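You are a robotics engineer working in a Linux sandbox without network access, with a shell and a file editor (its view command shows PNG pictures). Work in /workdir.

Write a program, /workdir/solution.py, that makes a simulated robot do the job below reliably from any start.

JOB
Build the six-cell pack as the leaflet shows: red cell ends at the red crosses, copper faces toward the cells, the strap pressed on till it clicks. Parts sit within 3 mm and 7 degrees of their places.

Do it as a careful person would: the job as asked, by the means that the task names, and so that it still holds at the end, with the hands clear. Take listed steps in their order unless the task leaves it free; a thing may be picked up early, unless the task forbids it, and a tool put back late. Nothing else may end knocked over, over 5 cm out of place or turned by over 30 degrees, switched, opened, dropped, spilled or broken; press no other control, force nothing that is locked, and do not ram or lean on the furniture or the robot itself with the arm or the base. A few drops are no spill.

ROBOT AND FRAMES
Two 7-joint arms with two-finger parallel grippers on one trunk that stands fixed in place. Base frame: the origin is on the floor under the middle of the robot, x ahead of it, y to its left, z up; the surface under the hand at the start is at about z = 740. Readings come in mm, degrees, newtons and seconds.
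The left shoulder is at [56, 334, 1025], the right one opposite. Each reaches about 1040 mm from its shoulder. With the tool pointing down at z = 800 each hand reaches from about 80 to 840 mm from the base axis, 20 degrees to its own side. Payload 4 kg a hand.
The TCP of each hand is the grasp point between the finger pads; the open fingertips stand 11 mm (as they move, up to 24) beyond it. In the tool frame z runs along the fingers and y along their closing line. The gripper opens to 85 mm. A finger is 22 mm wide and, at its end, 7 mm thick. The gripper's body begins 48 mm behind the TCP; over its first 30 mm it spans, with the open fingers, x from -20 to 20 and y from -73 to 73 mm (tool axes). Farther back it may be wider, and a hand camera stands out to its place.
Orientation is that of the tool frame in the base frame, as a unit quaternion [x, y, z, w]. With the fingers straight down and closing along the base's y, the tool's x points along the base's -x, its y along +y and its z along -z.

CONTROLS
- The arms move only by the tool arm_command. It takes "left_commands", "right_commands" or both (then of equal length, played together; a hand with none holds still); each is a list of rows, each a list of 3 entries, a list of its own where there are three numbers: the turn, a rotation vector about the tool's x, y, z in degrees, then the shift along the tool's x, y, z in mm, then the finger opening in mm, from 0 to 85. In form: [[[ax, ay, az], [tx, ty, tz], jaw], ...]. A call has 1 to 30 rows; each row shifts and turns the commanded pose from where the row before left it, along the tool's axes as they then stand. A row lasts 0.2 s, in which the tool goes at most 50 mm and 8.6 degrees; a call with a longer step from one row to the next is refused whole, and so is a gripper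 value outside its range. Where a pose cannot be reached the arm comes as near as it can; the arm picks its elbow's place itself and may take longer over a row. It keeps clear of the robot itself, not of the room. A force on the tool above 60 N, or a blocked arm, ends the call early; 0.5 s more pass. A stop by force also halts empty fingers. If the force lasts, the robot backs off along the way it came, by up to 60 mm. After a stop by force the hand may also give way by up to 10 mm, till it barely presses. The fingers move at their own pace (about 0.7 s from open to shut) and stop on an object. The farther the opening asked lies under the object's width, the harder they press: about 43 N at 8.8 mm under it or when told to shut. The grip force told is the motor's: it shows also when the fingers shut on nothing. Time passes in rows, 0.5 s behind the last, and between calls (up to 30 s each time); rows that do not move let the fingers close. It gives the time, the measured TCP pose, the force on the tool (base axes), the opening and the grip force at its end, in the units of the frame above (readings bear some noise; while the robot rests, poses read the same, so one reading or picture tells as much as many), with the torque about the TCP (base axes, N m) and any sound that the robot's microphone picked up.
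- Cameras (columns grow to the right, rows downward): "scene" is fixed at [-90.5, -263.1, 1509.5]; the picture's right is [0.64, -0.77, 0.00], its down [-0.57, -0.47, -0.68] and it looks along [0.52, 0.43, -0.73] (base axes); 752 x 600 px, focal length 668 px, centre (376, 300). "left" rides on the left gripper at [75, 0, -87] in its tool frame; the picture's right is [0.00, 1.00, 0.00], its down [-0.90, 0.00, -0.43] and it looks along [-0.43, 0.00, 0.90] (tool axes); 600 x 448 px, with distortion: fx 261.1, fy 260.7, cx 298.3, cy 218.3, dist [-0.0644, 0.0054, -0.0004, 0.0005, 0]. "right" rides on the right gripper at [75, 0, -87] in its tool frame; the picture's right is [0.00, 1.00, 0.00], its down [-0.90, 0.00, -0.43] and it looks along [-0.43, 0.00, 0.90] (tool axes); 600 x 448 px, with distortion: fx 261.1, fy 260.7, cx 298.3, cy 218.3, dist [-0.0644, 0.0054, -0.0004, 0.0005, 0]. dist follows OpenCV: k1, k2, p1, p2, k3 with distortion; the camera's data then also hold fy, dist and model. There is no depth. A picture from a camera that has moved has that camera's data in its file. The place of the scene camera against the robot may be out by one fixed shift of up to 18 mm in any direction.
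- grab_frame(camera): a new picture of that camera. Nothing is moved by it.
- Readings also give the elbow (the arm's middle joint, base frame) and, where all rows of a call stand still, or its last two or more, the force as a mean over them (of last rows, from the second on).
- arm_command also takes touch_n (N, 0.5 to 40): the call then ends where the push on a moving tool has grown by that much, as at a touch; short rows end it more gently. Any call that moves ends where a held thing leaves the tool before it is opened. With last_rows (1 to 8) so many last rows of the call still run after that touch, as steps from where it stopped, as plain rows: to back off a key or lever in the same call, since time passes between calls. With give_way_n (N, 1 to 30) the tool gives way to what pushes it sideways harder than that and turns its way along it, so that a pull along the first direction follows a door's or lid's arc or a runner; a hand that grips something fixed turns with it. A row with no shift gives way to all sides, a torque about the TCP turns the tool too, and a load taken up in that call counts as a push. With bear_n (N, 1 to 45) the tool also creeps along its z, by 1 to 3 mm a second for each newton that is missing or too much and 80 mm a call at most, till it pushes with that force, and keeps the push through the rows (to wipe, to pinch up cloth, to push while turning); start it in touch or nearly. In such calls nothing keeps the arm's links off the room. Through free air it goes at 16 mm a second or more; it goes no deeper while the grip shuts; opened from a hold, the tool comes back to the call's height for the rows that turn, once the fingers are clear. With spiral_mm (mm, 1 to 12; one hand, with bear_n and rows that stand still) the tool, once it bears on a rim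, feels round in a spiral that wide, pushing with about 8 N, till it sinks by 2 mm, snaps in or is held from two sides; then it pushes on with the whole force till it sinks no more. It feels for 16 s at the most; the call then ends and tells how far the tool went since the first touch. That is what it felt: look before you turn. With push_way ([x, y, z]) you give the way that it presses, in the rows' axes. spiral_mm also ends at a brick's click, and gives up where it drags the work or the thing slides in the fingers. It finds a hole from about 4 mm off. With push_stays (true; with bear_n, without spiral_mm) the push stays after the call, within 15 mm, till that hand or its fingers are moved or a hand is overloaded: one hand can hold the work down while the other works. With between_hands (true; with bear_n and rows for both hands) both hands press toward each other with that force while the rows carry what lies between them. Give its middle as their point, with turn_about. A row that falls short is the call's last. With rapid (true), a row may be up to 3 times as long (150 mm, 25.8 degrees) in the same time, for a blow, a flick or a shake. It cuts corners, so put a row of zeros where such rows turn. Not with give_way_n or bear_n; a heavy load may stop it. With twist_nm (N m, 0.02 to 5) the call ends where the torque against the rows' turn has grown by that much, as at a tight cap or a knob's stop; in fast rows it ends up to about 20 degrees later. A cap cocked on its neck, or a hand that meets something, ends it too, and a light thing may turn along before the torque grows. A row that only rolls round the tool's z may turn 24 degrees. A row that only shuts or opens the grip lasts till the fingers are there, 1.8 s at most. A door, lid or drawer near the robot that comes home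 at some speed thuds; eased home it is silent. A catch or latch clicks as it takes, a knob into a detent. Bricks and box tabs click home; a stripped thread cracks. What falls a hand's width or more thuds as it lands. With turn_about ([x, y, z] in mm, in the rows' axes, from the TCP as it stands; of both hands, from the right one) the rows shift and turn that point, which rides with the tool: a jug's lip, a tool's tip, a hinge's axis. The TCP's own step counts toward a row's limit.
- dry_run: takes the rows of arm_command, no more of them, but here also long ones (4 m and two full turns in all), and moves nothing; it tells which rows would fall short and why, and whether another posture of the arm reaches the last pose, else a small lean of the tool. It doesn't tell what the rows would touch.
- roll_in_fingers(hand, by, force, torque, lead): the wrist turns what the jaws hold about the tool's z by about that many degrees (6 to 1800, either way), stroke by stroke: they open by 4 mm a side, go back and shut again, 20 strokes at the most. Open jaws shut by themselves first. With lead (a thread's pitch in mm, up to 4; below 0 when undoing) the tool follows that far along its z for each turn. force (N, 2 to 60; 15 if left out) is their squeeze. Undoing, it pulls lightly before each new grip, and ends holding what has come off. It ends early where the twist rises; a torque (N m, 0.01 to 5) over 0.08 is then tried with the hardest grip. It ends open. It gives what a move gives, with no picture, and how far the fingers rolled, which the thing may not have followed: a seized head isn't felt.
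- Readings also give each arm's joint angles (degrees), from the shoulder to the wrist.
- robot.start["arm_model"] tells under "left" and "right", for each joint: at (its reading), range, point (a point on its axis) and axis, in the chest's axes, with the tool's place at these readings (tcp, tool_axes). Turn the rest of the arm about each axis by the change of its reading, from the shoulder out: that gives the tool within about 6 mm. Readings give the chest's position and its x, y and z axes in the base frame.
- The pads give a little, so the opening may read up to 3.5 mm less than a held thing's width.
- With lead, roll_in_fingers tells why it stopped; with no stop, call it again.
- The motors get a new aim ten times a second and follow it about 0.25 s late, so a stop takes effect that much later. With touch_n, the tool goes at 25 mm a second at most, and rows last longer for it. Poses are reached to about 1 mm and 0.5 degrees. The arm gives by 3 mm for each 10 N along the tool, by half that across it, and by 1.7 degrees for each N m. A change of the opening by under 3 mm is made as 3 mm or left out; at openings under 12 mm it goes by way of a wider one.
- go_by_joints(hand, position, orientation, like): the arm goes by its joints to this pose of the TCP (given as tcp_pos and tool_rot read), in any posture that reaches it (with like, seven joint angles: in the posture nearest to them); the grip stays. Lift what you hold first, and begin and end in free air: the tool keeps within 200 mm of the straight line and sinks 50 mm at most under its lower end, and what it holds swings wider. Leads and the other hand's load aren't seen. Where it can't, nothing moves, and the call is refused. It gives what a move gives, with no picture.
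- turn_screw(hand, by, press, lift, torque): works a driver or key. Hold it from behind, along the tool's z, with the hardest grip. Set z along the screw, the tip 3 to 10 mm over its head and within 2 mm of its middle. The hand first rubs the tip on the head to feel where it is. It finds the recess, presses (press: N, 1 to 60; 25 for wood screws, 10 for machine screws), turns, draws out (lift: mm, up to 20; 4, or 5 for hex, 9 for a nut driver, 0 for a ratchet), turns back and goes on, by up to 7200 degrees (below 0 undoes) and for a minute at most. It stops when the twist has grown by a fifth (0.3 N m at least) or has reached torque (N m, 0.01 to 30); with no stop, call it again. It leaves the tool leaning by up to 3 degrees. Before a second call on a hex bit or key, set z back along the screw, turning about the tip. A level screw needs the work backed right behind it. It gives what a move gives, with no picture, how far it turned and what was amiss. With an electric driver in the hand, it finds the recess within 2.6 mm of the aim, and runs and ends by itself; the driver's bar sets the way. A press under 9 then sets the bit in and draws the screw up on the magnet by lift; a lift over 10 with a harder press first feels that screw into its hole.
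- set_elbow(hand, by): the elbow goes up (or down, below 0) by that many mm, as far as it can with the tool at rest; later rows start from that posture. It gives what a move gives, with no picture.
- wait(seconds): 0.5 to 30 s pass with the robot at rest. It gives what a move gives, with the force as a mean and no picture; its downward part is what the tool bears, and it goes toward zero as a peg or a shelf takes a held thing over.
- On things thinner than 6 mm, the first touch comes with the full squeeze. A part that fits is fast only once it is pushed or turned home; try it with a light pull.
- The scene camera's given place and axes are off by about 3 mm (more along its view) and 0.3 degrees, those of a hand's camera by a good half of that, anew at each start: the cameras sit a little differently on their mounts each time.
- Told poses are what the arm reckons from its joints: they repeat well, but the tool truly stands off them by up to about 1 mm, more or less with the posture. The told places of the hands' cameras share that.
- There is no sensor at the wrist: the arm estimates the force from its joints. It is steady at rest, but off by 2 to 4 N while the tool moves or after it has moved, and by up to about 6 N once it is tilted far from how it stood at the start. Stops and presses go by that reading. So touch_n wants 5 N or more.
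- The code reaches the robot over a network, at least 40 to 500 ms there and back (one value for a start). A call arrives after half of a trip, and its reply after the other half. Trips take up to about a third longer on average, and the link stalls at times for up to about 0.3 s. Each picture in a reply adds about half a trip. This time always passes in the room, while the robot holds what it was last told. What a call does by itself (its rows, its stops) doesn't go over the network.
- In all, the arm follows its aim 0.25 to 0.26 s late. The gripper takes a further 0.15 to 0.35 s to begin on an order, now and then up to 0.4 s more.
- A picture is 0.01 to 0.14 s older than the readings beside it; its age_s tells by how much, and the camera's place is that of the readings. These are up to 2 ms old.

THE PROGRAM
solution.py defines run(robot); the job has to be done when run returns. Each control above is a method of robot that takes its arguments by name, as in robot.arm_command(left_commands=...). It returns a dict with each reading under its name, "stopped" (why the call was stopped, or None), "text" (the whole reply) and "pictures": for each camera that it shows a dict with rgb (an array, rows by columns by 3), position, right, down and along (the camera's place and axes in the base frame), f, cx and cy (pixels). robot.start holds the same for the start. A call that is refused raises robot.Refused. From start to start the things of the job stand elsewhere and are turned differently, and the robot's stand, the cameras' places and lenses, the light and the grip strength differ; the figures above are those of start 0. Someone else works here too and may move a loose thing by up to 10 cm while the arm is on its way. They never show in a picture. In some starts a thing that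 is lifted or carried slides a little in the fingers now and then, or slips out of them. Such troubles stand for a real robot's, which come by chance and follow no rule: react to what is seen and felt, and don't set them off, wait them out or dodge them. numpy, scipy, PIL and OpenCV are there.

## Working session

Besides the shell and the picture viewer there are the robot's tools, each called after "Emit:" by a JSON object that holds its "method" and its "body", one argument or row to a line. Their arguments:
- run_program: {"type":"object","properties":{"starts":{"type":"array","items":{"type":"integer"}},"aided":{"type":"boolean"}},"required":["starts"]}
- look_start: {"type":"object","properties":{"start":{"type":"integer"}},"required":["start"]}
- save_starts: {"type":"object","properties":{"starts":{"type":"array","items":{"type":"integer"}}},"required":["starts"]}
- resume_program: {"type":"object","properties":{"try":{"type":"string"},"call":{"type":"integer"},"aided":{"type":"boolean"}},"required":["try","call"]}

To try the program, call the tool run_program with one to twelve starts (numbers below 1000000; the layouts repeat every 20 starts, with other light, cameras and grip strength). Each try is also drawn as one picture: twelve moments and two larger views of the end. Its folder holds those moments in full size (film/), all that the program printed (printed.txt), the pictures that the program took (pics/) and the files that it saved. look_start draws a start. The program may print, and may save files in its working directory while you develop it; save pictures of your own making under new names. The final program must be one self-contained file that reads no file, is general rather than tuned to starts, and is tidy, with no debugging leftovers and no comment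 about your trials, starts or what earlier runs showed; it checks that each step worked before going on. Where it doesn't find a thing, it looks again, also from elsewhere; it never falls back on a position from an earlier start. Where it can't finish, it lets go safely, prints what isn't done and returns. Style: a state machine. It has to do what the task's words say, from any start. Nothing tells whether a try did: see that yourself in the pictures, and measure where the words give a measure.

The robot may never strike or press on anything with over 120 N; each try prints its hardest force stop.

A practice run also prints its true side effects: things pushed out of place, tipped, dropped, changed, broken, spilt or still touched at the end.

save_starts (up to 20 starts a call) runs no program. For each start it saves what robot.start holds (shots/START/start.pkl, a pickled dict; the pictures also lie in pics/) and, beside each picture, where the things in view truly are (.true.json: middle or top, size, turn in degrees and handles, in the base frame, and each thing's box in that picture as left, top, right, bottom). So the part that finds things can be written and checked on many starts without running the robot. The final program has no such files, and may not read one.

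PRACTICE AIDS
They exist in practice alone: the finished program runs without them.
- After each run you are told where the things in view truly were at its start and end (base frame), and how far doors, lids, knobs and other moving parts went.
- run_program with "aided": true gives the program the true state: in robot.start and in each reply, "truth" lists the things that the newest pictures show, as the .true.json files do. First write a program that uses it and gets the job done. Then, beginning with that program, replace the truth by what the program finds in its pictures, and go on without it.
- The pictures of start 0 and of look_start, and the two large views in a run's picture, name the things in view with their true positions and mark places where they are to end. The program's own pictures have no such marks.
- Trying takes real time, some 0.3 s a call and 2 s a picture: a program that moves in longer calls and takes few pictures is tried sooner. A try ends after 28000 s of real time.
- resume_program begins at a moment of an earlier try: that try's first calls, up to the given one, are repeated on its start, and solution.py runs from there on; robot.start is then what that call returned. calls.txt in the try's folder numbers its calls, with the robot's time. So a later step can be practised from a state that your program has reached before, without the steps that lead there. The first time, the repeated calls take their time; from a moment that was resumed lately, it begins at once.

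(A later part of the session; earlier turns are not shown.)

```bash
cd /workdir && cat src/a_geom.py src/b_shapes.py
```

```text
"""Builds the six-cell pack: cells, links, terminals, strap.

Lengths are in mm, angles in degrees, poses are 4 x 4 matrices in the base frame.
"""
import copy
import itertools
import math
from collections import Counter
from dataclasses import dataclass, replace
from functools import lru_cache

import cv2
import numpy as np
from scipy import ndimage
from scipy.spatial import ConvexHull
from scipy.spatial.transform import Rotation

TABLE_Z = 740.0
BOARD_HEIGHT = 8.0
BENCH = (170.0, 790.0, -500.0, 500.0)      # x and y range in which parts are looked for


# ---------------------------------------------------------------- poses

def shift(x=0.0, y=0.0, z=0.0):
    pose = np.eye(4)
    pose[:3, 3] = x, y, z
    return pose


def turn(x=0.0, y=0.0, z=0.0):
    """The pose of a rotation vector."""
    pose = np.eye(4)
    pose[:3, :3] = cv2.Rodrigues(np.radians([float(x), float(y), float(z)]))[0]
    return pose


def inverse(pose):
    back = np.eye(4)
    back[:3, :3] = pose[:3, :3].T
    back[:3, 3] = -pose[:3, 3] @ pose[:3, :3]
    return back


def carry(pose, points):
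    return np.asarray(points, float) @ pose[:3, :3].T + pose[:3, 3]


def rotation_vector(pose):
    sines = np.array([pose[2, 1] - pose[1, 2], pose[0, 2] - pose[2, 0], pose[1, 0] - pose[0, 1]]) / 2
    angle = math.atan2(np.linalg.norm(sines), (np.trace(pose[:3, :3]) - 1) / 2)
    if angle > 3.0:
        return np.degrees(Rotation.from_matrix(pose[:3, :3]).as_rotvec())
    return np.degrees(sines) / np.sinc(angle / math.pi)


def twist_of(pose):
    return np.concatenate([pose[:3, 3], rotation_vector(pose)])


def nudge(step):
    """The pose of a shift (first three numbers) and a turn (last three)."""
    return shift(*step[:3]) @ turn(*step[3:])


def heading(vector):
    return math.degrees(math.atan2(vector[1], vector[0]))


def unit(vectors):
    vectors = np.asarray(vectors, float)
    return vectors / np.maximum(np.linalg.norm(vectors, axis=-1, keepdims=True), 1e-9)


def angle_between(a, b):
    return math.degrees(math.acos(np.clip(np.dot(a, b), -1.0, 1.0)))


def fingers_down(x, y, z, yaw=0.0):
    """A tool pose; at yaw 0 the jaws close along y and the camera is on the robot's side."""
    return shift(x, y, z) @ turn(z=yaw) @ np.diag([-1.0, 1.0, -1.0, 1.0])


def at_height(pose, z):
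    return shift(z=z - pose[2, 3]) @ pose


# ---------------------------------------------------------------- shapes

class Solid:
    """A convex body, given by its corners."""

    def __init__(self, corners):
        self.corners = np.array(corners, float)
        planes = np.unique(np.round(ConvexHull(self.corners).equations, 4) + 0.0, axis=0)
        self.normals, self.offsets = planes[:, :3], planes[:, 3]

    def distance(self, points):
        """Negative inside; outside, never more than the true distance."""
        return (points @ self.normals.T + self.offsets).max(axis=1)

    def hides(self, points, eye):
        near = points @ self.normals.T + self.offsets
        slope = (self.normals @ eye + self.offsets) - near
        share = -near / np.where(np.abs(slope) < 1e-9, 1e-9, slope)
        enters = np.where(slope < 0, share, 0.0).max(axis=1)
        leaves = np.where(slope < 0, 1.0, share).min(axis=1)
        return np.maximum(enters, 0.0) < np.minimum(leaves, 1.0)

    def grid(self, spacing, inset):
        low, high = self.corners.min(axis=0) + inset, self.corners.max(axis=0) - inset
        axes = [np.linspace(a, b, 1 + math.ceil((b - a) / spacing)) for a, b in zip(low, high)]
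        return np.stack(np.meshgrid(*axes), axis=-1).reshape(-1, 3)

    def skin(self, spacing):
        """Points all over the surface."""
        points = self.grid(spacing, 0.0)
        depth = self.distance(points)
        return points[(depth < 0.4) & (depth > -0.6 * spacing)]

    def core(self, spacing):
        """Points all through the inside."""
        points = self.grid(spacing, 1.2)
        return points[self.distance(points) < -1.0]


def block(xs, ys, zs):
    return Solid(list(itertools.product(xs, ys, zs)))


def sides(polygon):
    return zip(polygon, np.roll(polygon, -1, axis=0))


def circle(radius, count):
    angles = (np.arange(count) + 0.5) * 2 * math.pi / count
    return radius * np.c_[np.cos(angles), np.sin(angles)]


def rectangle(x0, x1, y0, y1):
    return np.array([[x0, y0], [x1, y0], [x1, y1], [x0, y1]], float)


class Shape:
    """Solids, those of them that make the outline (hull), and samples of the edges that can show.

    An outline edge shows where it lies on the silhouette; a mark's edge lies in a surface and
    has a fixed outward direction. Each sample names the colour on its inner side.
    """

    def __init__(self, name, colour, spacing, rounding):
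        self.name, self.colour, self.spacing, self.rounding = name, colour, spacing, rounding
        self.solids, self.hull, self.samples = [], [], []

    def edge(self, a, b, colour, radius=0.0, outward=(0, 0, 0), normal=(0, 0, 0)):
        length = np.linalg.norm(b - a)
        count = max(1, round((length - 2.0) / self.spacing))
        for along in length / 2 + (np.arange(count) - (count - 1) / 2) * self.spacing:
            self.samples.append((a + unit(b - a) * along, unit(b - a), radius, outward, normal, colour))

    def prism(self, polygon, z0, z1, outline=True):
        self.solids.append(Solid([(*corner, z) for corner in polygon for z in (z0, z1)]))
        if outline:
            self.hull.append(self.solids[-1])
            r = self.rounding
            inner = polygon - r * np.sign(polygon - polygon.mean(axis=0))
            for a, b in sides(inner):
                for start, end in (((*a, z0 + r), (*b, z0 + r)), ((*a, z1 - r), (*b, z1 - r)),
                                   ((*a, z0 + r), (*a, z1 - r))):
                    self.edge(np.array(start), np.array(end), self.colour, r)

    def rod(self, frame, radius, z0, z1, outline=False):
        """A cylinder about the frame's z axis."""
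        self.solids.append(Solid(carry(frame, [(*p, z) for p in circle(radius, 16) for z in (z0, z1)])))
        if outline:
            self.hull.append(self.solids[-1])
            r = self.rounding
            self.edge(*carry(frame, [(0, 0, z0), (0, 0, z1)]), self.colour, radius)
            for z in (z0 + r, z1 - r):
                for a, b in sides(carry(frame, [(*p, z) for p in circle(radius - 0.8 * r, 20)])):
                    self.edge(a, b, self.colour, r)

    def mark(self, polygon, z, colour, hole=False):
        """A patch on a surface that faces up; its corners run counter-clockwise."""
        for a, b in sides(np.c_[polygon, np.full(len(polygon), z)]):
            outward = np.cross(unit(b - a), (0, 0, -1 if hole else 1))
            self.edge(a, b, colour, 0.0, outward, (0, 0, 1))

    def patches(self, colour, spots, normals):
        """Places whose colour tells the shape from itself turned half round its z axis."""
        self.spot_colour, self.spots = colour, np.array(spots, float)
        self.spot_normals = unit(np.broadcast_to(normals, self.spots.shape))

    def finish(self):
        self.points, self.tangents, self.radii, self.outward, self.normals, self.colours = (
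            np.array(column) for column in zip(*self.samples))
        self.corners = np.vstack([solid.corners for solid in self.solids])
        self.box = block(*zip(self.corners.min(axis=0), self.corners.max(axis=0)))
        self.centre = self.box.corners.mean(axis=0)
        self.radius = np.linalg.norm(self.corners - self.centre, axis=1).max()
        self.core = np.vstack([solid.core(4.0) for solid in self.hull])
        return self

    def hides(self, pose, points, eye):
        back = inverse(pose)
        points, eye = carry(back, points), carry(back, eye)
        hidden = self.box.hides(points, eye)
        if hidden.any():
            hidden[hidden] = np.any([solid.hides(points[hidden], eye) for solid in self.solids], axis=0)
        return hidden


# Links and terminals: x along the part, y toward the copper, z up from the foot.
HALF_THICK, COPPER_TOP, BODY_HEIGHT, TAB_TOP, RING_TOP = 4.5, 17.0, 23.7, 36.0, 38.0
CELL_RADIUS, CELL_HALF = 11.5, 21.5
STRAP_THICK, RIB_HALF, RIB_TOP = 6.0, 26.0, 19.0
# Cradle: y along the row of bays, the red square at -x, +y; z up from the table.
PITCH, FLOOR, RIM, SLOT_X, POST_Y, POST_SHOULDER = 26.8, 5.0, 14.6, 28.75, 92.0, 28.0
BAY_Y = [(2.5 - bay) * PITCH for bay in range(6)]
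CROSS_SIDE = [-1, 1, -1, 1, -1, 1]


def contact_shape(name, copper, half, tab, pads, ring):
    shape = Shape(name, name, 2.0, 1.0)
    shape.prism(rectangle(-half, half, -HALF_THICK, HALF_THICK), 0.0, BODY_HEIGHT)
    shape.prism(rectangle(-tab, tab, -HALF_THICK, HALF_THICK), BODY_HEIGHT - 2.0, TAB_TOP)
    for x in pads:
        shape.prism(rectangle(x - 5, x + 5, HALF_THICK - 1, HALF_THICK + 2), 7.0, COPPER_TOP, outline=False)
    if ring:
        shape.rod(np.eye(4), 3.8, TAB_TOP, RING_TOP)
    shape.patches(copper, [(x, HALF_THICK + 1, z) for x in np.linspace(9 - half, half - 9, 7) for z in (10, 12, 14)],
                  (0, 1, 0))
    return shape.finish()


def cell_shape():
    """The cell lies along x, its red end toward +x."""
    shape = Shape("cell", "cell", 2.0, 1.0)
    shape.rod(turn(y=90), CELL_RADIUS, -20.3, 20.7, outline=True)
    shape.rod(turn(y=90), 4.0, -CELL_HALF, CELL_HALF)
    around = np.c_[np.zeros(16), circle(1.0, 16)]
    shape.patches("red", CELL_RADIUS * around + (15, 0, 0), around)
    return shape.finish()


def strap_shape():
    shape = Shape("strap", "blue", 2.5, 0.5)
    end = [(102, -7), (102, 7), (98, 11), (-98, 11)]
    shape.prism(np.array(end + [(-x, -y) for x, y in end], float), 0.0, STRAP_THICK)
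    shape.prism(rectangle(-RIB_HALF, RIB_HALF, -4, 4), STRAP_THICK - 2.0, RIB_TOP)
    shape.patches("blue", [(0, 0, RIB_TOP)], (0, 0, 1))
    return shape.finish()


def cradle_shape(filled=()):
    """The cradle, with the parts of the filled seats as bodies that hide its edges."""
    shape = Shape("cradle", "grey", 2.5, 0.5)
    end = 3 * PITCH + 1.8
    shape.prism(rectangle(-36.8, 36.8, -102, 102), 0.0, FLOOR)
    for side in (-1, 1):
        shape.prism(rectangle(*sorted((side * 34.4, side * 36.8)), -end, end), FLOOR - 2, RIM)
        shape.prism(rectangle(*sorted((side * 22.5, side * 23.7)), -end, end), FLOOR, FLOOR + 3, outline=False)
        shape.rod(shift(y=side * POST_Y), 6.0, FLOOR, POST_SHOULDER)
        shape.rod(shift(y=side * POST_Y), 3.0, POST_SHOULDER, 38.0)
        shape.mark(rectangle(-34.3, -16.3, side * 93.2 - 7, side * 93.2 + 7), FLOOR, "red" if side > 0 else "dark")
    for wall in range(7):
        y = (3 - wall) * PITCH
        shape.prism(rectangle(-24, 24, y - 1.3, y + 1.3), FLOOR, RIM + 2, outline=False)
        for side in (-1, 1):
            if wall in (0, 6) or (wall % 2 == 0) == (side > 0):
                shape.prism(rectangle(*sorted((side * 24, side * 35)), y - 1.3, y + 1.3), FLOOR, RIM,
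                            outline=False)
    arm = [(6, -1.2), (6, 1.2), (1.2, 1.2)]
    cross = np.vstack([carry(turn(z=90 * k), np.c_[arm, np.zeros(3)])[:, :2] for k in range(4)])
    for y, side in zip(BAY_Y, CROSS_SIDE):
        shape.mark(cross + (13 * side, y), FLOOR, "cross")
        shape.mark(rectangle(-1.2, 1.2, -6, 6) + (-13 * side, y), FLOOR, "minus")
    for seat in filled:
        shape.solids += [Solid(carry(seat.pose, solid.corners)) for solid in seat.shape.solids]
    shape.patches("red", [(x, y, FLOOR) for x in (-30, -25, -20) for y in (90, 93, 96)], (0, 0, 1))
    return shape.finish()


CELL, STRAP, CRADLE = cell_shape(), strap_shape(), cradle_shape()
LINK = contact_shape("link", "coppery", 25.0, 10.0, (-PITCH / 2, PITCH / 2), ring=False)
RED_TERMINAL = contact_shape("red terminal", "copper", 11.5, 7.0, (0.0,), ring=True)
BLACK_TERMINAL = contact_shape("black terminal", "coppery", 11.5, 7.0, (0.0,), ring=True)
TERMINALS = (RED_TERMINAL, BLACK_TERMINAL)
CONTACTS = (LINK,) + TERMINALS


@dataclass(eq=False)
class Part:
    shape: Shape
    pose: np.ndarray

    @property
    def centre(self):
        return carry(self.pose, self.shape.centre)


def slot(shape, side, y):
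    return Part(shape, shift(side * SLOT_X, y, FLOOR) @ turn(z=90 * side))


# The parts' places in the cradle's frame, in the leaflet's order.
SEATS = ([Part(CELL, shift(0, y, FLOOR + CELL_RADIUS) @ turn(z=90 - 90 * side)) for y, side in zip(BAY_Y, CROSS_SIDE)]
         + [slot(LINK, 1, k * PITCH) for k in (0, 2, -2)] + [slot(LINK, -1, k * PITCH) for k in (1, -1)]
         + [slot(BLACK_TERMINAL, -1, BAY_Y[-1]), slot(RED_TERMINAL, -1, BAY_Y[0]),
            Part(STRAP, shift(z=POST_SHOULDER) @ turn(z=90))])


# ---------------------------------------------------------------- the hand

OPEN, PAD_HALF = 85.0, 11.0
WIDE = 15.0     # by how much the jaws open beyond a part's width, where there is room


def fingertip(width):
    """How far the fingertips stand beyond the TCP at this opening."""
    return 11.0 + 0.93 * (math.sqrt(57.15 ** 2 - (width / 2 - 4.9) ** 2) - 43.0)


def finger_solids(width):
    """Both fingers with their linkages, the two pads first, and the palm; in tool axes."""
    gap, tip = width / 2, fingertip(width)
    knuckle = (57.0 + 0.12 * width, -62.0 - 0.26 * width)

    def bar(a, b, radius):
        return [np.add(end, offset) for end in (a, b) for offset in circle(radius, 4) * 1.3]

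    pieces = [(PAD_HALF, [(gap, tip), (gap + 7, tip), (gap + 9, tip - 37), (gap, tip - 37)]),
              (14.0, [(gap, tip - 36), (gap + 9, tip - 34), (gap + 31, tip - 41), (gap + 31, tip - 53),
                      (gap, tip - 53)]),
              (19.5, bar((13, -77), (gap + 8, tip - 45), 7.0)),
              (14.0, bar((gap + 25, tip - 48), knuckle, 7.5) + [(30, -90), (gap + 8, tip - 50)])]
    solids = [Solid([(x, side * y, z) for y, z in outline for x in (-half, half)])
              for half, outline in pieces for side in (-1, 1)]
    return solids + [block((-20, 20), (-32, 32), (-92, -46))]


WRIST_SOLIDS = [block((-39, 39), (-39, 39), (-260, -92)), block((-56, -30), (-16, 16), (-119, -81)),
                block((38, 99), (-17, 17), (-125, -81)), block((30, 82), (-48, 48), (-168, -137)),
                block((-62, 62), (-62, 62), (-370, -255))]


@lru_cache(maxsize=None)
def pad_points(width):
    return np.vstack([solid.skin(3.5) for solid in finger_solids(width)[:2]])


@lru_cache(maxsize=None)
def hand_points(width):
    """Points on the whole hand at this opening, in tool axes."""
    return np.vstack([pad_points(width)] + [np.vstack([solid.skin(spacing), solid.corners])
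                                            for solids, spacing in ((finger_solids(width)[2:], 7.0), (WRIST_SOLIDS, 14.0))
                                            for solid in solids])
```

```bash
cd /workdir && cat src/c_view.py src/d_fit.py src/e_find.py; cat w/dev.py
```

```text
# ---------------------------------------------------------------- pictures

def ramp(values, zero, one):
    return np.clip((values - zero) / (one - zero), 0.0, 1.0)


def pick(image, pixels):
    """Interpolated values of an image at an array of (column, row) places."""
    flat = pixels.reshape(-1, 2).astype(np.float32)
    padded = np.vstack([flat, np.zeros((-len(flat) % 512 or 512, 2), np.float32)]).reshape(-1, 512, 2)
    values = cv2.remap(image, padded, None, cv2.INTER_LINEAR).reshape(-1, *image.shape[2:])
    return values[:len(flat)].reshape(pixels.shape[:-1] + image.shape[2:])


# Soft masks from the brightness against the table's, red over green (warm) and green over blue (golden).
COLOURS = {
    "yellow": lambda bright, warm, golden:
        ramp(golden, 0.30, 0.42) * ramp(warm, 0.40, 0.32) * ramp(warm, -0.02, 0.04),
    "copper": lambda bright, warm, golden:
        ramp(warm, 0.30, 0.38) * ramp(golden, 0.12, 0.19) * ramp(bright, 0.2, 0.35),
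    "coppery": lambda bright, warm, golden:
        ramp(warm, 0.22, 0.34) * ramp(golden, 0.08, 0.17) * ramp(warm - golden, -0.18, -0.02),
    "brass": lambda bright, warm, golden:
        ramp(warm, 0.06, 0.14) * ramp(golden, 0.15, 0.23) * ramp(bright, 0.2, 0.35),
    "red": lambda bright, warm, golden:
        ramp(warm - golden, 0.17, 0.33) * ramp(golden, 0.22, 0.14) * ramp(bright, 0.15, 0.25),
    "cross": lambda bright, warm, golden: ramp(warm - golden, 0.03, 0.3),
    "minus": lambda bright, warm, golden: ramp(cv2.GaussianBlur(bright, (0, 0), 5.0) / bright, 1.0, 1.6),
    "green": lambda bright, warm, golden: ramp(-warm, 0.08, 0.24) * ramp(golden, 0.0, 0.1),
    "blue": lambda bright, warm, golden:
        ramp(-warm - golden, 0.06, 0.26) * ramp(-golden, 0.0, 0.1) * ramp(bright, 0.15, 0.25),
    "dark": lambda bright, warm, golden:
        ramp(bright + 0.3 * ramp(warm, 0.13, 0.22), 0.66, 0.34) * ramp(warm, -0.35, -0.15),
    "black": lambda bright, warm, golden:
        ramp(bright, 0.62, 0.36) * ramp(np.abs(warm) + np.abs(golden), 0.36, 0.24),
    "grey": lambda bright, warm, golden:
        ramp(np.abs(warm) + np.abs(golden), 0.22, 0.14) * ramp(bright, 0.25, 0.4),
    "wood": lambda bright, warm, golden:
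        ramp(warm + golden, 0.13, 0.2) * ramp(warm, -0.03, -0.01) * ramp(warm, 0.42, 0.35)
        * ramp(golden, 0.05, 0.1) * ramp(golden, 0.38, 0.31) * ramp(bright, 0.25, 0.38),
    "paper": lambda bright, warm, golden: ramp(np.abs(warm) + np.abs(golden), 0.25, 0.17) * ramp(bright, 0.5, 0.7),
    "brown": lambda bright, warm, golden: ramp(warm, 0.13, 0.23),
}
BLENDS = {"link": ("yellow", "copper"), "red terminal": ("red", "copper"), "black terminal": ("dark", "copper"),
          "ring": ("brass",), "cell": ("green", "red"), "pack": ("grey", "green", "red", "yellow", "copper", "black")}
DISC = cv2.getStructuringElement(cv2.MORPH_ELLIPSE, (7, 7))


class Camera:
    """What has been learnt about a hand's camera: its mounting error and its colour cast."""

    WOOD = np.array([1.0, 0.89, 0.70])

    def __init__(self):
        self.correction = np.eye(4)
        self.lever, self.casts = None, []

    def place(self, picture, tool):
        """The camera's pose, tied rigidly to the tool's, so that errors of the arm's readings cancel."""
        pose = np.eye(4)
        pose[:3, :3] = Rotation.from_matrix(np.transpose([picture[axis] for axis in ("right", "down", "along")])).as_matrix()
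        if self.lever is None:
            self.lever = (picture["position"] - tool[:3, 3]) @ pose[:3, :3]
        return shift(*tool[:3, 3]) @ pose @ shift(*self.lever)

    def balance(self, rgb):
        """The picture with the table's wood at its standard hue, and the wood's brightness in it."""
        top = rgb[:rgb.shape[0] // 2:3, ::3].reshape(-1, 3) + 0.5
        green, blue = top[:, 1] / top[:, 0], top[:, 2] / top[:, 0]
        wood = top[(np.abs(green - 0.89) < 0.09) & (np.abs(blue - 0.7) < 0.12) & (top[:, 0] > 50)]
        level = 160.0
        if len(wood) > 300:
            level = np.median(wood[:, 0])
            unclipped = wood[wood[:, 0] < 245]
            if len(self.casts) < 8 and len(unclipped) > 300:
                self.casts.append(np.median(unclipped / unclipped[:, :1], axis=0))
        cast = np.median(self.casts, axis=0) if self.casts else self.WOOD
        return rgb * (self.WOOD / cast).astype(np.float32), level


class View:
    """An undistorted picture with its camera's place and soft masks of the parts' colours."""

    BORDER = 24

    def __init__(self, camera, picture, tool, width):
        self.camera, self.tool, self.width = camera, tool, width
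        self.told = camera.place(picture, tool)
        lens = np.array([[picture["f"], 0, picture["cx"]], [0, picture.get("fy", picture["f"]), picture["cy"]],
                         [0, 0, 1]], float)
        self.lens = lens + [[0, 0, self.BORDER], [0, 0, self.BORDER], [0, 0, 0]]
        rows, columns = picture["rgb"].shape[:2]
        self.size = (columns + 2 * self.BORDER, rows + 2 * self.BORDER)
        u, v = cv2.initUndistortRectifyMap(lens, np.array(picture.get("dist", np.zeros(5)), float), None,
                                           self.lens, self.size, cv2.CV_32FC1)
        rgb, self.level = camera.balance(picture["rgb"].astype(np.float32))
        self.rgb = cv2.remap(rgb, u, v, cv2.INTER_CUBIC, borderMode=cv2.BORDER_REPLICATE)
        self.framed = (u > 1) & (v > 1) & (u < columns - 2) & (v < rows - 2)
        self.masks, self.wobble = {}, np.eye(4)
        red, green, blue = cv2.split(np.maximum(cv2.GaussianBlur(self.rgb, (0, 0), 0.7), 0.0))
        value = np.maximum(np.maximum(red, green), blue) + 4.0
        self.tints = value / np.float32(self.level), (red - green) / value, (green - blue) / value
        self.mask_hand()

    @property
    def pose(self):
        return self.told @ self.camera.correction @ self.wobble

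    @property
    def eye(self):
        return self.pose[:3, 3]

    def project(self, points):
        local = carry(inverse(self.pose), points)
        return (local @ self.lens.T)[..., :2] / np.maximum(local[..., 2:], 5.0)

    def silhouette(self, solids, pose):
        image = np.zeros(self.size[::-1], np.uint8)
        for solid in solids:
            fill_hull(image, self.project(carry(pose, solid.corners)))
        return image

    def mask_hand(self):
        """Sets the mask of the pixels that show the room: inside the frame and not the hand."""
        hand = self.silhouette(finger_solids(self.width), self.tool)
        near = cv2.dilate(hand, np.ones((19, 19), np.uint8)) > 0
        hand = cv2.dilate(hand, np.ones((3, 3), np.uint8)) > 0
        hand |= near & ndimage.binary_dilation(self.mask("black") > 0.5) & self.beside_hand(hand)
        self.clear = (self.framed & ~hand).astype(np.float32)

    def beside_hand(self, hand):
        """Pixels where the hand's true outline may reach: all but those at the fingertips."""
        tips = self.project(carry(self.tool, [(0, 0, fingertip(self.width) - 22.0)]))[0]
        return (np.arange(self.size[1]) > tips[1])[:, None] | (self.width > OPEN - 5)

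    def mask(self, colour):
        if colour not in self.masks:
            self.masks[colour] = cv2.convertScaleAbs(self.classify(colour), alpha=255.0)
        return self.masks[colour] / np.float32(255.0)

    def classify(self, colour):
        if colour in BLENDS:
            blend = np.max([self.mask(name) for name in BLENDS[colour]], axis=0)
            return cv2.morphologyEx(blend, cv2.MORPH_CLOSE, DISC)
        return COLOURS[colour](*self.tints)

    def onto_plane(self, image, z, corner, cell, size):
        """The image laid on a level grid: row i, column j lies at corner + cell * (i, j)."""
        grid = np.array([[0, cell, corner[0]], [cell, 0, corner[1]], [0, 0, z], [0, 0, 1]], float)
        homography = self.lens @ (inverse(self.pose) @ grid)[:3]
        return cv2.warpPerspective(image, homography, size[::-1], flags=cv2.INTER_LINEAR | cv2.WARP_INVERSE_MAP)


def fill_hull(image, pixels):
    hull = cv2.convexHull(np.round(np.clip(pixels, -4000, 4000) * 16).astype(np.int32))
    cv2.fillConvexPoly(image, hull, 1, cv2.LINE_8, 4)


# ---------------------------------------------------------------- fitting shapes to pictures

# How far a fit may take a part from its first guess: three shifts, three turns.
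LOOSE = (15.0, 15.0, 3.0, 10.0, 10.0, 25.0)
LEVEL = (15.0, 15.0, 1.0, 0.1, 0.1, 10.0)
MOUNT_SLACK = (2.2, 2.2, 2.8, 0.35, 0.2, 0.2)
EDGE_BIAS = 0.5                            # pixels by which all edges of a view may stand in or out
# How far one view may truly stand off its told place.
FIXED, STEADY, SHAKY = (0.01,) * 6, (0.4, 0.4, 0.4, 0.08, 0.08, 0.12), (0.8, 0.8, 0.8, 0.15, 0.15, 0.2)


def neighbours(part, others, distance=90.0):
    return [other for other in others if other is not part and np.linalg.norm(other.centre - part.centre)
            < distance + other.shape.radius + part.shape.radius]


def beyond(points, eye):
    return eye + 3.0 * (points - eye)


def expected_edges(view, part, others):
    """The part's edge samples that should show: places in its frame, outward steps, colours."""
    shape, back = part.shape, inverse(part.pose)
    eye = carry(back, view.eye)
    flat = shape.normals.any(axis=1)
    rays = unit(shape.points - eye)
    across = np.cross(shape.tangents, rays)
    rim = np.flatnonzero(~flat & (np.linalg.norm(across, axis=1) > 0.25))
    marks = np.flatnonzero(flat & ((shape.normals * rays).sum(axis=1) < -0.3))
    index = np.r_[rim, rim, marks]
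    outward = np.vstack([unit(across[rim]), -unit(across[rim]), shape.outward[marks]])
    points = shape.points[index] + shape.radii[index, None] * outward
    probes = np.where(flat[index, None], points + 0.3 * shape.normals[index], beyond(points + 0.7 * outward, eye))
    shows = ~shape.hides(np.eye(4), probes, eye)
    shows &= ~(flat[index] & shape.hides(np.eye(4), probes + 1.2 * outward, eye))
    index, points, outward = index[shows], points[shows], outward[shows]
    placed = carry(part.pose, points + 1.2 * outward)
    shows = pick(view.clear, view.project(placed)) > 0.99
    for other in others:
        probes = [placed, carry(part.pose, points - 0.8 * outward)]
        if other.shape.colour == shape.colour:
            probes += [beyond(carry(part.pose, points + gap * outward), view.eye) for gap in (1.2, 3.5)]
        for probe in probes:
            shows &= ~other.shape.hides(other.pose, probe, view.eye)
    return points[shows], shape.tangents[index][shows], outward[shows], shape.colours[index][shows]


def measure_edges(view, part, others, reach):
    """Looks for each expected edge within reach pixels.

    Gives the samples' places in the part's frame, the edges' normals and places in the picture,
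    which of them were found, and their colours.
    """
    points, tangents, outward, colours = expected_edges(view, part, others)
    pixels = view.project(carry(part.pose, points))
    along = unit(view.project(carry(part.pose, points + tangents)) - pixels)
    normals = along[:, ::-1] * (1, -1)
    normals *= np.sign(((view.project(carry(part.pose, points + outward)) - pixels) * normals).sum(axis=1))[:, None]
    steps = np.arange(-reach - 2.0, reach + 2.1, 0.5)
    lines = pixels[:, None] + steps[None, :, None] * normals[:, None]
    profile = np.zeros(lines.shape[:2], np.float32)
    for colour in set(colours):
        profile[colours == colour] = pick(view.mask(colour), lines[colours == colour])
    drop = (profile[:, :-8] + profile[:, 1:-7] + profile[:, 2:-6]
            - profile[:, 6:-2] - profile[:, 7:-1] - profile[:, 8:]) / 3
    drop *= ndimage.minimum_filter1d(pick(view.clear, lines), 9, axis=1)[:, 4:-4]
    best = (ndimage.uniform_filter1d(drop, 3, axis=1) - 0.1 * np.abs(steps[4:-4]) / reach).argmax(axis=1)
    found = drop[np.arange(len(best)), best] > 0.35
    pixels = pixels + steps[4:-4][best, None] * normals
    steps = np.arange(-2.0, 2.1, 0.5)
    for _ in range(2):
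        rgb = pick(view.rgb, pixels[:, None] + steps[None, :, None] * normals[:, None])
        contrast = rgb[:, 0] - rgb[:, -1]
        inside = np.einsum("nsc,nc->ns", rgb - rgb[:, -1:], contrast) / ((contrast ** 2).sum(axis=1)[:, None] + 1.0)
        pixels = pixels + np.clip(0.5 * np.clip(inside, -0.2, 1.2).sum(axis=1) - 2.25, -1, 1)[:, None] * normals
    return points, normals, pixels, found & (np.linalg.norm(contrast, axis=1) > 10.0), colours


def edge_errors(view, placed, normals, pixels):
    """Pixel errors, their slopes by the points' places, and the error that counts as a match."""
    local = carry(inverse(view.pose), placed)
    depth = np.maximum(local[:, 2:], 5.0)
    errors = ((view.project(placed) - pixels) * normals).sum(axis=1)
    slopes = normals * np.diag(view.lens)[:2] / depth
    slopes = np.c_[slopes, -(slopes * local[:, :2] / depth).sum(axis=1)]
    return errors, slopes @ view.pose[:3, :3].T, 0.5 + 0.4 * view.lens[0, 0] / depth[:, 0]


def twist_slopes(frame, placed, slopes):
    slopes = slopes @ frame[:3, :3]
    return np.c_[slopes, np.radians(np.cross(carry(inverse(frame), placed), slopes))]


def fit(part, views, others=(), slack=LOOSE, axes=np.eye(4), wobble=FIXED, reaches=(7, 4, 2.5, 2.5), camera=None):
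    """Moves the part onto its edges in the views; gives the share and number of edges that match.

    The slack is meant along the given axes. Each view's wobble is fitted along, and so is the
    mount of a camera that is given. In the share, no one colour's edges outweigh the others'.
    """
    others = neighbours(part, others)
    moved = frame = shift(*(part.centre - axes[:3, 3])) @ axes
    first = nudge(twist_of(inverse(frame) @ part.pose))
    stiffness = np.diag(1.0 / np.r_[slack, MOUNT_SLACK, np.tile(wobble, len(views))] ** 2)
    for reach in reaches:
        edges = [measure_edges(view, part, others, reach) for view in views]
        for _ in range(3):
            offsets = [inverse(frame) @ moved, camera.correction if camera else np.eye(4)]
            matrix = stiffness.copy()
            pull = stiffness @ np.concatenate([twist_of(pose) for pose in offsets + [view.wobble for view in views]])
            matched, expected = Counter(), Counter()
            for index, (view, (points, normals, pixels, found, colours)) in enumerate(zip(views, edges), 2):
                placed = carry(part.pose, points)
                errors, slopes, allowed = edge_errors(view, placed, normals, pixels)
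                rows = np.zeros((len(points), len(pull)))
                rows[:, :6] = twist_slopes(moved, placed, slopes)
                rows[:, 6 * index:6 * index + 6] = -twist_slopes(view.pose, placed, slopes)
                rows[:, 6:12] = rows[:, 6 * index:6 * index + 6] * (view.camera is camera)
                weights = 0.5 * found / (1.0 + (errors / (0.25 * reach * allowed)) ** 2) / allowed ** 2
                common = weights / (weights.sum() + 1.0 / EDGE_BIAS ** 2)
                rows, errors = rows - common @ rows, errors - common @ errors
< truncated lines 279-308 >
...als).sum(axis=1), 0.15, 0.5) * pick(view.clear, pixels)
            for other in others:
                weights *= ~other.shape.hides(other.pose, spots + 1.5 * normals, view.eye)
            nearness = 170.0 / np.linalg.norm(view.eye - part.centre)
            shown = pick(view.mask(shape.spot_colour), pixels)
            votes += sign * nearness ** 2 * np.mean(weights * (2.5 * shown - 1.0))
    return votes


# ---------------------------------------------------------------- finding parts

GRID = 2.0


def rests(shape):
    """The ways a part can rest: on the table, on a board, or on the cells."""
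    supports = [np.eye(4), shift(z=BOARD_HEIGHT), shift(z=FLOOR + 2 * CELL_RADIUS)]
    if shape in CONTACTS:
        on_edge = shift(z=shape.corners[:, 0].max()) @ turn(y=90)
        return (supports[:2] + [support @ shift(z=HALF_THICK) @ turn(x=90) for support in supports]
                + [support @ on_edge for support in supports[:2]])
    if shape is CELL:
        return [support @ shift(z=CELL_RADIUS) for support in supports]
    return supports if shape is STRAP else supports[:1]


def body_colour(shape):
    return "pack" if shape.name == "cradle" else shape.colour


def best_views(views, point, count):
    """The nearest views that show the point, from places that differ."""
    ring = point + np.c_[np.vstack([circle(14.0, 6), (0, 0)]), np.zeros(7)]
    ranked = sorted((np.linalg.norm(view.eye - point) + 400.0 * (1.0 - shown), index)
                    for index, view in enumerate(views)
                    for shown in [pick(view.clear, view.project(ring)).mean()] if shown > 0.55)
    chosen = []
    for _, index in ranked:
        if all(np.linalg.norm(views[index].eye - view.eye) > 40.0 for view in chosen):
            chosen.append(views[index])
    return chosen[:count]


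def coverage(view, parts):
    covered = np.zeros(view.size[::-1], np.uint8)
    for part in parts:
        covered |= view.silhouette(part.shape.solids, part.pose)
    return covered


def unexplained(view, known):
    """The mask of the pixels that show neither the hand nor one of the known parts."""
    return view.clear * (cv2.dilate(coverage(view, known), np.ones((3, 3), np.uint8)) == 0)


def seeds(shape, valid, area, thorough):
    """Places where all views show the shape's colour a little above the table, over a fitting area."""
    corner = (area[0], area[2])
    size = (int((area[1] - area[0]) / GRID), int((area[3] - area[2]) / GRID))
    coloured = {view: view.mask(body_colour(shape)) * mask for view, mask in valid.items()}
    agreed = np.zeros(size, np.float32)
    for height in (6.0, 13.0, 20.0, 32.0):
        shown, seen = (sum(view.onto_plane(image, TABLE_Z + height, corner, GRID, size) for view, image in images.items())
                       for images in (coloured, valid))
        agreed = np.maximum(agreed, cv2.blur(shown / (seen + 0.25), (3, 3)))
    labels, _ = ndimage.label(agreed > 0.62)
    thin, middle, long = np.sort(np.ptp(shape.corners, axis=0))
    places = []
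    for label, window in enumerate(ndimage.find_objects(labels), 1):
        cells = (np.argwhere(labels[window] == label) + (window[0].start, window[1].start)) * GRID + corner
        if not 0.3 * thin * long < len(cells) * GRID ** 2 < (9.0 if thorough else 2.5) * middle * long:
            continue
        while len(cells) * GRID ** 2 > 0.2 * thin * long:
            places.append(cells[np.linalg.norm(cells - cells.mean(axis=0), axis=1).argmin()])
            cells = cells[np.linalg.norm(cells - places[-1], axis=1) > 1.2 * shape.radius]
    return places


def guesses(shape, views, valid, place):
    """The best pose near the place for each way of resting, by the overlap of the silhouettes."""
    large = shape.radius > 50
    cell = 4.0 if large else GRID
    half, spare = int(1.2 * shape.radius / cell) + 8, int(min(0.9 * shape.radius, 60.0) / cell)
    z = TABLE_Z + 12.0
    evidence = []
    for view, mask in zip(views, valid):
        signed = (2.0 * view.mask(body_colour(shape)) - 1.0) * mask
        evidence.append(view.onto_plane(signed, z, place - cell * (half + spare), cell, (2 * (half + spare) + 1,) * 2))
    found = []
    for rest in rests(shape):
        symmetric = rest[2, 2] > 0.5
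        trials = []
        for yaw in np.arange(0, 180 if symmetric else 360, 6 if large else 18):
            pose = shift(*place, TABLE_Z) @ turn(z=yaw) @ rest
            pose = shift(*(place - carry(pose, shape.centre)[:2])) @ pose
            overlap = 0.0
            for view, signed in zip(views, evidence):
                stamp = np.zeros((2 * half + 1,) * 2, np.uint8)
                for solid in shape.hull:
                    corners = carry(pose, solid.corners) - view.eye
                    shadow = view.eye[:2] + corners[:, :2] * (z - view.eye[2]) / corners[:, 2:]
                    fill_hull(stamp, ((shadow - place) / cell + half)[:, ::-1])
                stamp = 1.7 * stamp - 0.7 * cv2.dilate(stamp, np.ones((5, 5), np.uint8))
                overlap = overlap + cv2.matchTemplate(signed, stamp.astype(np.float32), cv2.TM_CCORR)
            offset = np.array(np.unravel_index(overlap.argmax(), overlap.shape)) - spare
            trials.append((overlap.max(), shift(*(cell * offset)) @ pose))
        found.append(max(trials, key=lambda trial: trial[0]))
    return [Part(shape, pose) for _, pose in sorted(found, key=lambda trial: -trial[0])]


def filling(part, views, others):
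    """The share of the part's silhouettes that does not show bare wood or a wrong colour."""
    shown = seen = 0.0
    points = carry(part.pose, part.shape.core)
    for view in views:
        pixels = view.project(points)
        weights = pick(view.clear, pixels)
        for other in neighbours(part, others):
            weights *= ~other.shape.hides(other.pose, points, view.eye)
        shown += (weights * ramp(pick(view.mask(body_colour(part.shape)), pixels), 0.2, 0.6)).sum()
        seen += weights.sum()
    return shown / max(seen, 1.0)


def settle(part, views, others, wobble):
    """Fits the part, turns it the way its patches tell, and gives how well it then matches, 0 to 1."""
    views = copies(views)
    slack = LEVEL if part.shape.name in ("cradle", "strap") else LOOSE
    share, _ = fit(part, views, others, slack, wobble=wobble, reaches=(7, 4))
    if share < 0.2:
        return 0.0
    if sense(part, views, others) < -0.03:
        part.pose = part.pose @ turn(z=180)
    share, count = fit(part, views, others, slack, wobble=wobble, reaches=(4, 2.5, 2.5))
    if part.shape is CELL:
        part.pose = level_cell(part.pose)
    lowest = carry(part.pose, part.shape.corners)[:, 2].min() - TABLE_Z
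    return share * filling(part, views, others) * ramp(count, 10, 40) * ramp(lowest, -10.0, -5.0)


def level_cell(pose):
    """The cell's pose, rolled so that its z axis points up."""
    return pose @ turn(x=-math.degrees(math.atan2(pose[2, 1], pose[2, 2])))


def find(shape, views, known, area=BENCH, thorough=False, allowed=lambda place: True):
    """Parts of this shape that the views show besides the known ones, each with its match; best first."""
    valid = {view: unexplained(view, [part for part in known if part.shape is not CRADLE or not thorough])
             for view in views}
    found = []
    for place in filter(allowed, seeds(shape, valid, area, thorough)):
        near = best_views(views, np.r_[place, TABLE_Z + 12.0], 5)
        fresh = [part for _, part in found]
        if len(near) < 2 or any(np.linalg.norm(part.centre[:2] - place) < 10.0 for part in fresh):
            continue
        masks = [valid[view] * unexplained(view, fresh) for view in near[:3]]
        match, best = 0.0, None
        for part in guesses(shape, near[:3], masks, place)[:3]:
            if match < 0.85 and filling(part, near, known + fresh) > 0.6:
                match, best = max((match, best), (settle(part, near, known + fresh, SHAKY), part), key=lambda t: t[0])
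        if match > 0.3 and not any(overlaps(best, other) for other in known + fresh):
            found.append((match, best))
    return sorted(found, key=lambda trial: -trial[0])


def overlaps(part, other):
    points = carry(inverse(other.pose) @ part.pose, part.shape.core)
    return np.mean(np.min([solid.distance(points) for solid in other.shape.solids], axis=0) < 0.0) > 0.25




# ================= development logging (not part of the final file)
import pickle, time, os, traceback
np.set_printoptions(suppress=True, precision=2, linewidth=170)
_Q = [0]; _S = [0]; _J = [None]; _N = [0]; _T0 = time.process_time()
def _log(*a):
    j = _J[0]
    print('[%6.1f c%.0f]' % (j.readings.get('clock', 0) if j else 0, time.process_time() - _T0), *a, flush=True)
_flog = open('log.txt', 'w')
def _dbg(*a):
    j = _J[0]
    print('[%6.1f]' % (j.readings.get('clock', 0) if j else 0), *a, file=_flog, flush=True)
def _look(self):
    self.wait()
    reply = self.robot.grab_frame(camera=self.name); picture = reply["pictures"][self.name]
    j = _J[0]; _N[0] += 1
    pic = dict(picture); pic['rgb'] = cv2.imencode('.png', picture['rgb'])[1]
    pickle.dump(dict(pic=pic, pose=self.pose, w=self.width, hand=self.name, corr=self.camera.correction, lever=self.camera.lever, casts=list(self.camera.casts), state=j._state,
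                     pack=j.pack.pose if j.pack else None, filled=[SEATS.index(s) for s in j.filled], loose=[(p.shape.name, p.pose) for p in j.loose],
                     in_hand=j.in_hand, truth=reply.get('truth'), part=(j.move.part.shape.name, j.move.part.pose) if j.move else None), open('v%03d.pkl' % _N[0], 'wb'))
    _dbg('  view', _N[0], self.name, self.pose[:3, 3].round(), 'yaw %.0f' % (heading(self.pose[:3, 1]) - 90), 'q %.0f %.0f %.0f' % tuple(np.array(self.reading('joint angles'))[[0, 1, 6]]))
    if reply.get('truth') and j._state not in ('survey',):
        T = [t for t in reply['truth'] if t['name'] == 'cell cradle']
        if j.move:
            c = (self.pose @ j.in_hand @ shift(*j.move.part.shape.centre))[:3, 3] if self.held_width else j.move.part.centre
            T += sorted([t for t in reply['truth'] if t['name'].endswith(j.move.part.shape.name)], key=lambda t: np.linalg.norm(np.array(t['centre']) - c))[:1]
        _dbg('    truth', *['%s %d %d %d y%d t%d;' % (t['name'][-6:], *t['centre'], t['yaw'], t.get('tilt', 0)) for t in T])
    return View(self.camera, picture, self.pose, self.width)
Arm.look = _look
def _wrap_state(name):
    f = getattr(Job, name)
    def g(self):
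        self._state = name; _dbg('STATE', name)
        try:
            r = f(self)
        except Trouble as t:
            _dbg('  TROUBLE', name, t); raise
        m = self.move
        if name == 'choose' and m:
            _dbg('  move', m.part.shape.name, m.part.centre, 'tilt %.0f' % angle_between(m.part.pose[:3, 2], [0, 0, 1]), m.arm.name, 'grip', grips(m.part.shape).index(m.grip),
                 'cost %.0f' % m.cost, 'seat %d' % SEATS.index(m.seat) if m.seat else 'STOP %s up %.1f' % (m.target[:3, 3], m.target[2, 2]))
        if name == 'locate':
            _dbg('  loose', [(p.shape.name[:3], p.centre.round().astype(int).tolist()) for p in self.loose], 'pack', twist_of(self.pack.pose))
        if name == 'calibrate':
            _dbg('  cam', [twist_of(a.camera.correction) for a in self.arms])
        return r
    g.__name__ = name
    setattr(Job, name, g)
for _n in ('survey find_cradle locate calibrate choose examine search grasp set_down aim insert turn_round put_back follow_cradle press release verify recover finish inspect').split():
    if hasattr(Job, _n): _wrap_state(_n)
_fit = fit
def fit(part, views, *a, **k):
    p0 = part.pose.copy(); c0 = part.centre
    r = _fit(part, views, *a, **k); _fits.append(r); _L[0] = np.r_[part.centre - c0, rotation_vector(part.pose @ inverse(p0))].round(1)
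    if _J[0]._state not in ('locate', 'find_cradle') and not _Q[0]:
        _dbg('    fit', part.shape.name, len(views), '%.2f %d' % r, 'at', part.centre.round(1), 'd', (part.centre - c0).round(1), rotation_vector(part.pose @ inverse(p0)).round(1))
    return r
_find = find
def find(shape, *a, **k):
    _Q[0] += 1; r = _find(shape, *a, **k); _Q[0] -= 1
    _dbg('    find', shape.name, [('%.2f' % m, p.centre.round().astype(int).tolist()) for m, p in r])
    return r
_sense = sense
def sense(part, views, *a):
    r = _sense(part, views, *a)
    _S[0] = r
    if _J[0]._state not in ('locate', 'find_cradle') and not _Q[0]: _dbg('    sense %.2f' % r)
    return r
_settle = settle
def settle(part, views, *a):
    c0, p0 = part.centre, part.pose
    _Q[0] += 1; r = _settle(part, views, *a); _Q[0] -= 1
    if not _Q[0]: _dbg('    settle', part.shape.name, '%.2f sense %.2f' % (r, _S[0]), 'at', part.centre.round(1), 'd', (part.centre - c0).round(1), rotation_vector(part.pose @ inverse(p0)).round(1), 'tilt %.1f' % angle_between(part.pose[:3, 2], [0, 0, 1]))
    return r
_mh = Job.measure_held
_fits = []
def _mh2(self, view):
    p0 = self.in_hand; _fits.clear()
    _Q[0] += 1; r = _mh(self, view); _Q[0] -= 1
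    c = self.move.part.shape.centre
    _dbg('    held', self.move.part.shape.name, r, 'first %.2f %d' % _fits[0], 'best %.2f of %d' % (max(_fits)[0], len(_fits)), 'at', self.move.part.centre.round(1), 'dtool', (carry(self.in_hand, c) - carry(p0, c)).round(1), rotation_vector(self.in_hand @ inverse(p0)).round(1))
    return r
Job.measure_held = _mh2
_sits = Job.sits
def _sits2(self, seat, views):
    _fits.clear(); _fits.append((0, 0)); _S[0] = 9; _F[0] = 9
    _Q[0] += 1; r = _sits(self, seat, views); _Q[0] -= 1
    _dbg('    sits', SEATS.index(seat), r, '%.2f %d' % _fits[-1], 'fill %.2f sense %.2f' % (_F[0], _S[0]), 'off', _L[0])
    return r
Job.sits = _sits2
_F = [0]; _L = [0]; _filling = filling
def filling(*a):
    _F[0] = _filling(*a); return _F[0]
_feel = Arm.feel_to
def _feel_to(self, goal, step=2.0):
    r = _feel(self, goal, step)
    _dbg('    feel off', (self.pose[:3, 3] - goal[:3, 3]).round(1), 'Fz %.0f' % self.reading('force')[2], 'w %.1f' % self.width)
    return r
Arm.feel_to = _feel_to
_note = Arm.note
def _note2(self, reply):
    heard = [l for l in reply['text'].split('\n') if 'heard' in l]
    if reply['stopped'] or heard: _dbg('    stopped:', 'touch' if 'as was asked' in str(reply['stopped']) else str(reply['stopped'])[:150], heard, 'w', reply[self.name + '_gripper_width'], 'F', reply[self.name + '_force'])
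    return _note(self, reply)
Arm.note = _note2
_route = Job.route
def _route2(self, arm, goal):
    r = _route(self, arm, goal)
    if r[1] < 12: _dbg('    route room', r[1], arm.name, arm.pose[:3, 3], goal[:3, 3])
    return r
Job.route = _route2
_print = print
def run(robot):
    j = Job(robot); _J[0] = j; j._state = ''
    j.MOST_TROUBLES, j.MOST_SURVEYS, j.MOST_MOVES = 10, 4, 45
    try:
        j.run()
    except Exception:
        traceback.print_exc(file=_flog); print(traceback.format_exc()[-700:])
    _log('end', 'pictures', _N[0], 'troubles', j.troubles, 'moves', j.moves)
```

```bash
cd /workdir && for n in 356 420 729 1472 1580 1632 1657 1866; do sed -n "$((n-1)),$((n+1))p" solution.py; echo ---; done; sed -n 118,158p src/d_fit.py
```

```text
    return np.vstack([pad_points(width)] + [np.vstack([solid.skin(spacing), solid.corners])
                                            for solids, spacing in ((finger_solids(width)[2:], 7.0), (WRIST_SOLIDS, 14.0))
                                            for solid in solids])
---
        pose = np.eye(4)
        pose[:3, :3] = Rotation.from_matrix(np.transpose([picture[axis] for axis in ("right", "down", "along")])).as_matrix()
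        if self.lever is None:
---
    for height in (6.0, 13.0, 20.0, 32.0):
        shown, seen = (sum(view.onto_plane(image, TABLE_Z + height, corner, GRID, size) for view, image in images.items())
                       for images in (coloured, valid))
---
            room = min((min(terrain.room(placed), terrain.above_ground(placed) - 8.0)
                        for placed in (carry(pose, points) for pose in across[:1] + poses)), default=0) if terrain else 99
            if room > best[1] and arm.is_free(sum(legs, [])):
---
        finds = [part for match, part in find(shape, views, self.known, area, thorough, allowed) if match > least
                 and not any(kind is shape and np.linalg.norm(place - part.centre) < 12.0 for kind, place in self.strangers)]
        for part in finds[:self.missing(shape)]:
---
            pack = replace(self.pack)
            share, _ = fit(pack, copies(views), self.loose + self.seated, (15.0, 15.0, 0.6, 0.1, 0.1, 10.0), wobble=STEADY,
                           reaches=(9, 6, 4, 2.5, 2.5), camera=arm.camera)
---
        def rank(move):
            return move.cost + 0.02 * abs(move.part.centre[1] - move.target[1, 3]) - 100.0 * in_cradle(move.part, self.pack)

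---
                arm.move(shift(z=rim + 2.0) @ centre, 3.0)
                circles = [shift(*step, rim + 1.0 - 0.19 * row) @ centre for row, step in enumerate(list(circle(1.6, 6)) * 4)]
                if not arm.follow(circles, touch_n=15.0):
---
                weights = 0.5 * found / (1.0 + (errors / (0.25 * reach * allowed)) ** 2) / allowed ** 2
                common = weights / (weights.sum() + 1.0 / EDGE_BIAS ** 2)
                rows, errors = rows - common @ rows, errors - common @ errors
                matrix += rows.T @ (rows * weights[:, None])
                pull += rows.T @ (errors * weights)
                matched.update(colours[found & (np.abs(errors) < allowed)].tolist())
                expected.update(colours.tolist())
            steps = [nudge(step) for step in -np.linalg.solve(matrix, pull).reshape(-1, 6)]
            moved = moved @ steps[0]
            part.pose = moved @ first
            if camera:
                camera.correction = camera.correction @ steps[1]
            for view, step in zip(views, steps[2:]):
                view.wobble = view.wobble @ step
    say = {colour: min(count, 40 * len(views)) for colour, count in expected.items()}
    share = sum(say[colour] * matched[colour] / expected[colour] for colour in say) / max(sum(say.values()), 1)
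    return share, sum(matched.values())


def copies(views):
    """Stand-ins for the views, so that a fit's wobble does not stay with them."""
    return [copy.copy(view) for view in views]


def sense(part, views, others=()):
    """Above 0 where the views show the part's telling patches on its one side and not on the other."""
    shape, votes = part.shape, 0.0
    others = neighbours(part, others)
    for sign, pose in ((1, part.pose), (-1, part.pose @ turn(z=180))):
        spots, normals = carry(pose, shape.spots), shape.spot_normals @ pose[:3, :3].T
        for view in views:
            pixels = view.project(spots)
            weights = ramp((unit(view.eye - spots) * normals).sum(axis=1), 0.15, 0.5) * pick(view.clear, pixels)
            for other in others:
                weights *= ~other.shape.hides(other.pose, spots + 1.5 * normals, view.eye)
            nearness = 170.0 / np.linalg.norm(view.eye - part.centre)
            shown = pick(view.mask(shape.spot_colour), pixels)
            votes += sign * nearness ** 2 * np.mean(weights * (2.5 * shown - 1.0))
    return votes
```

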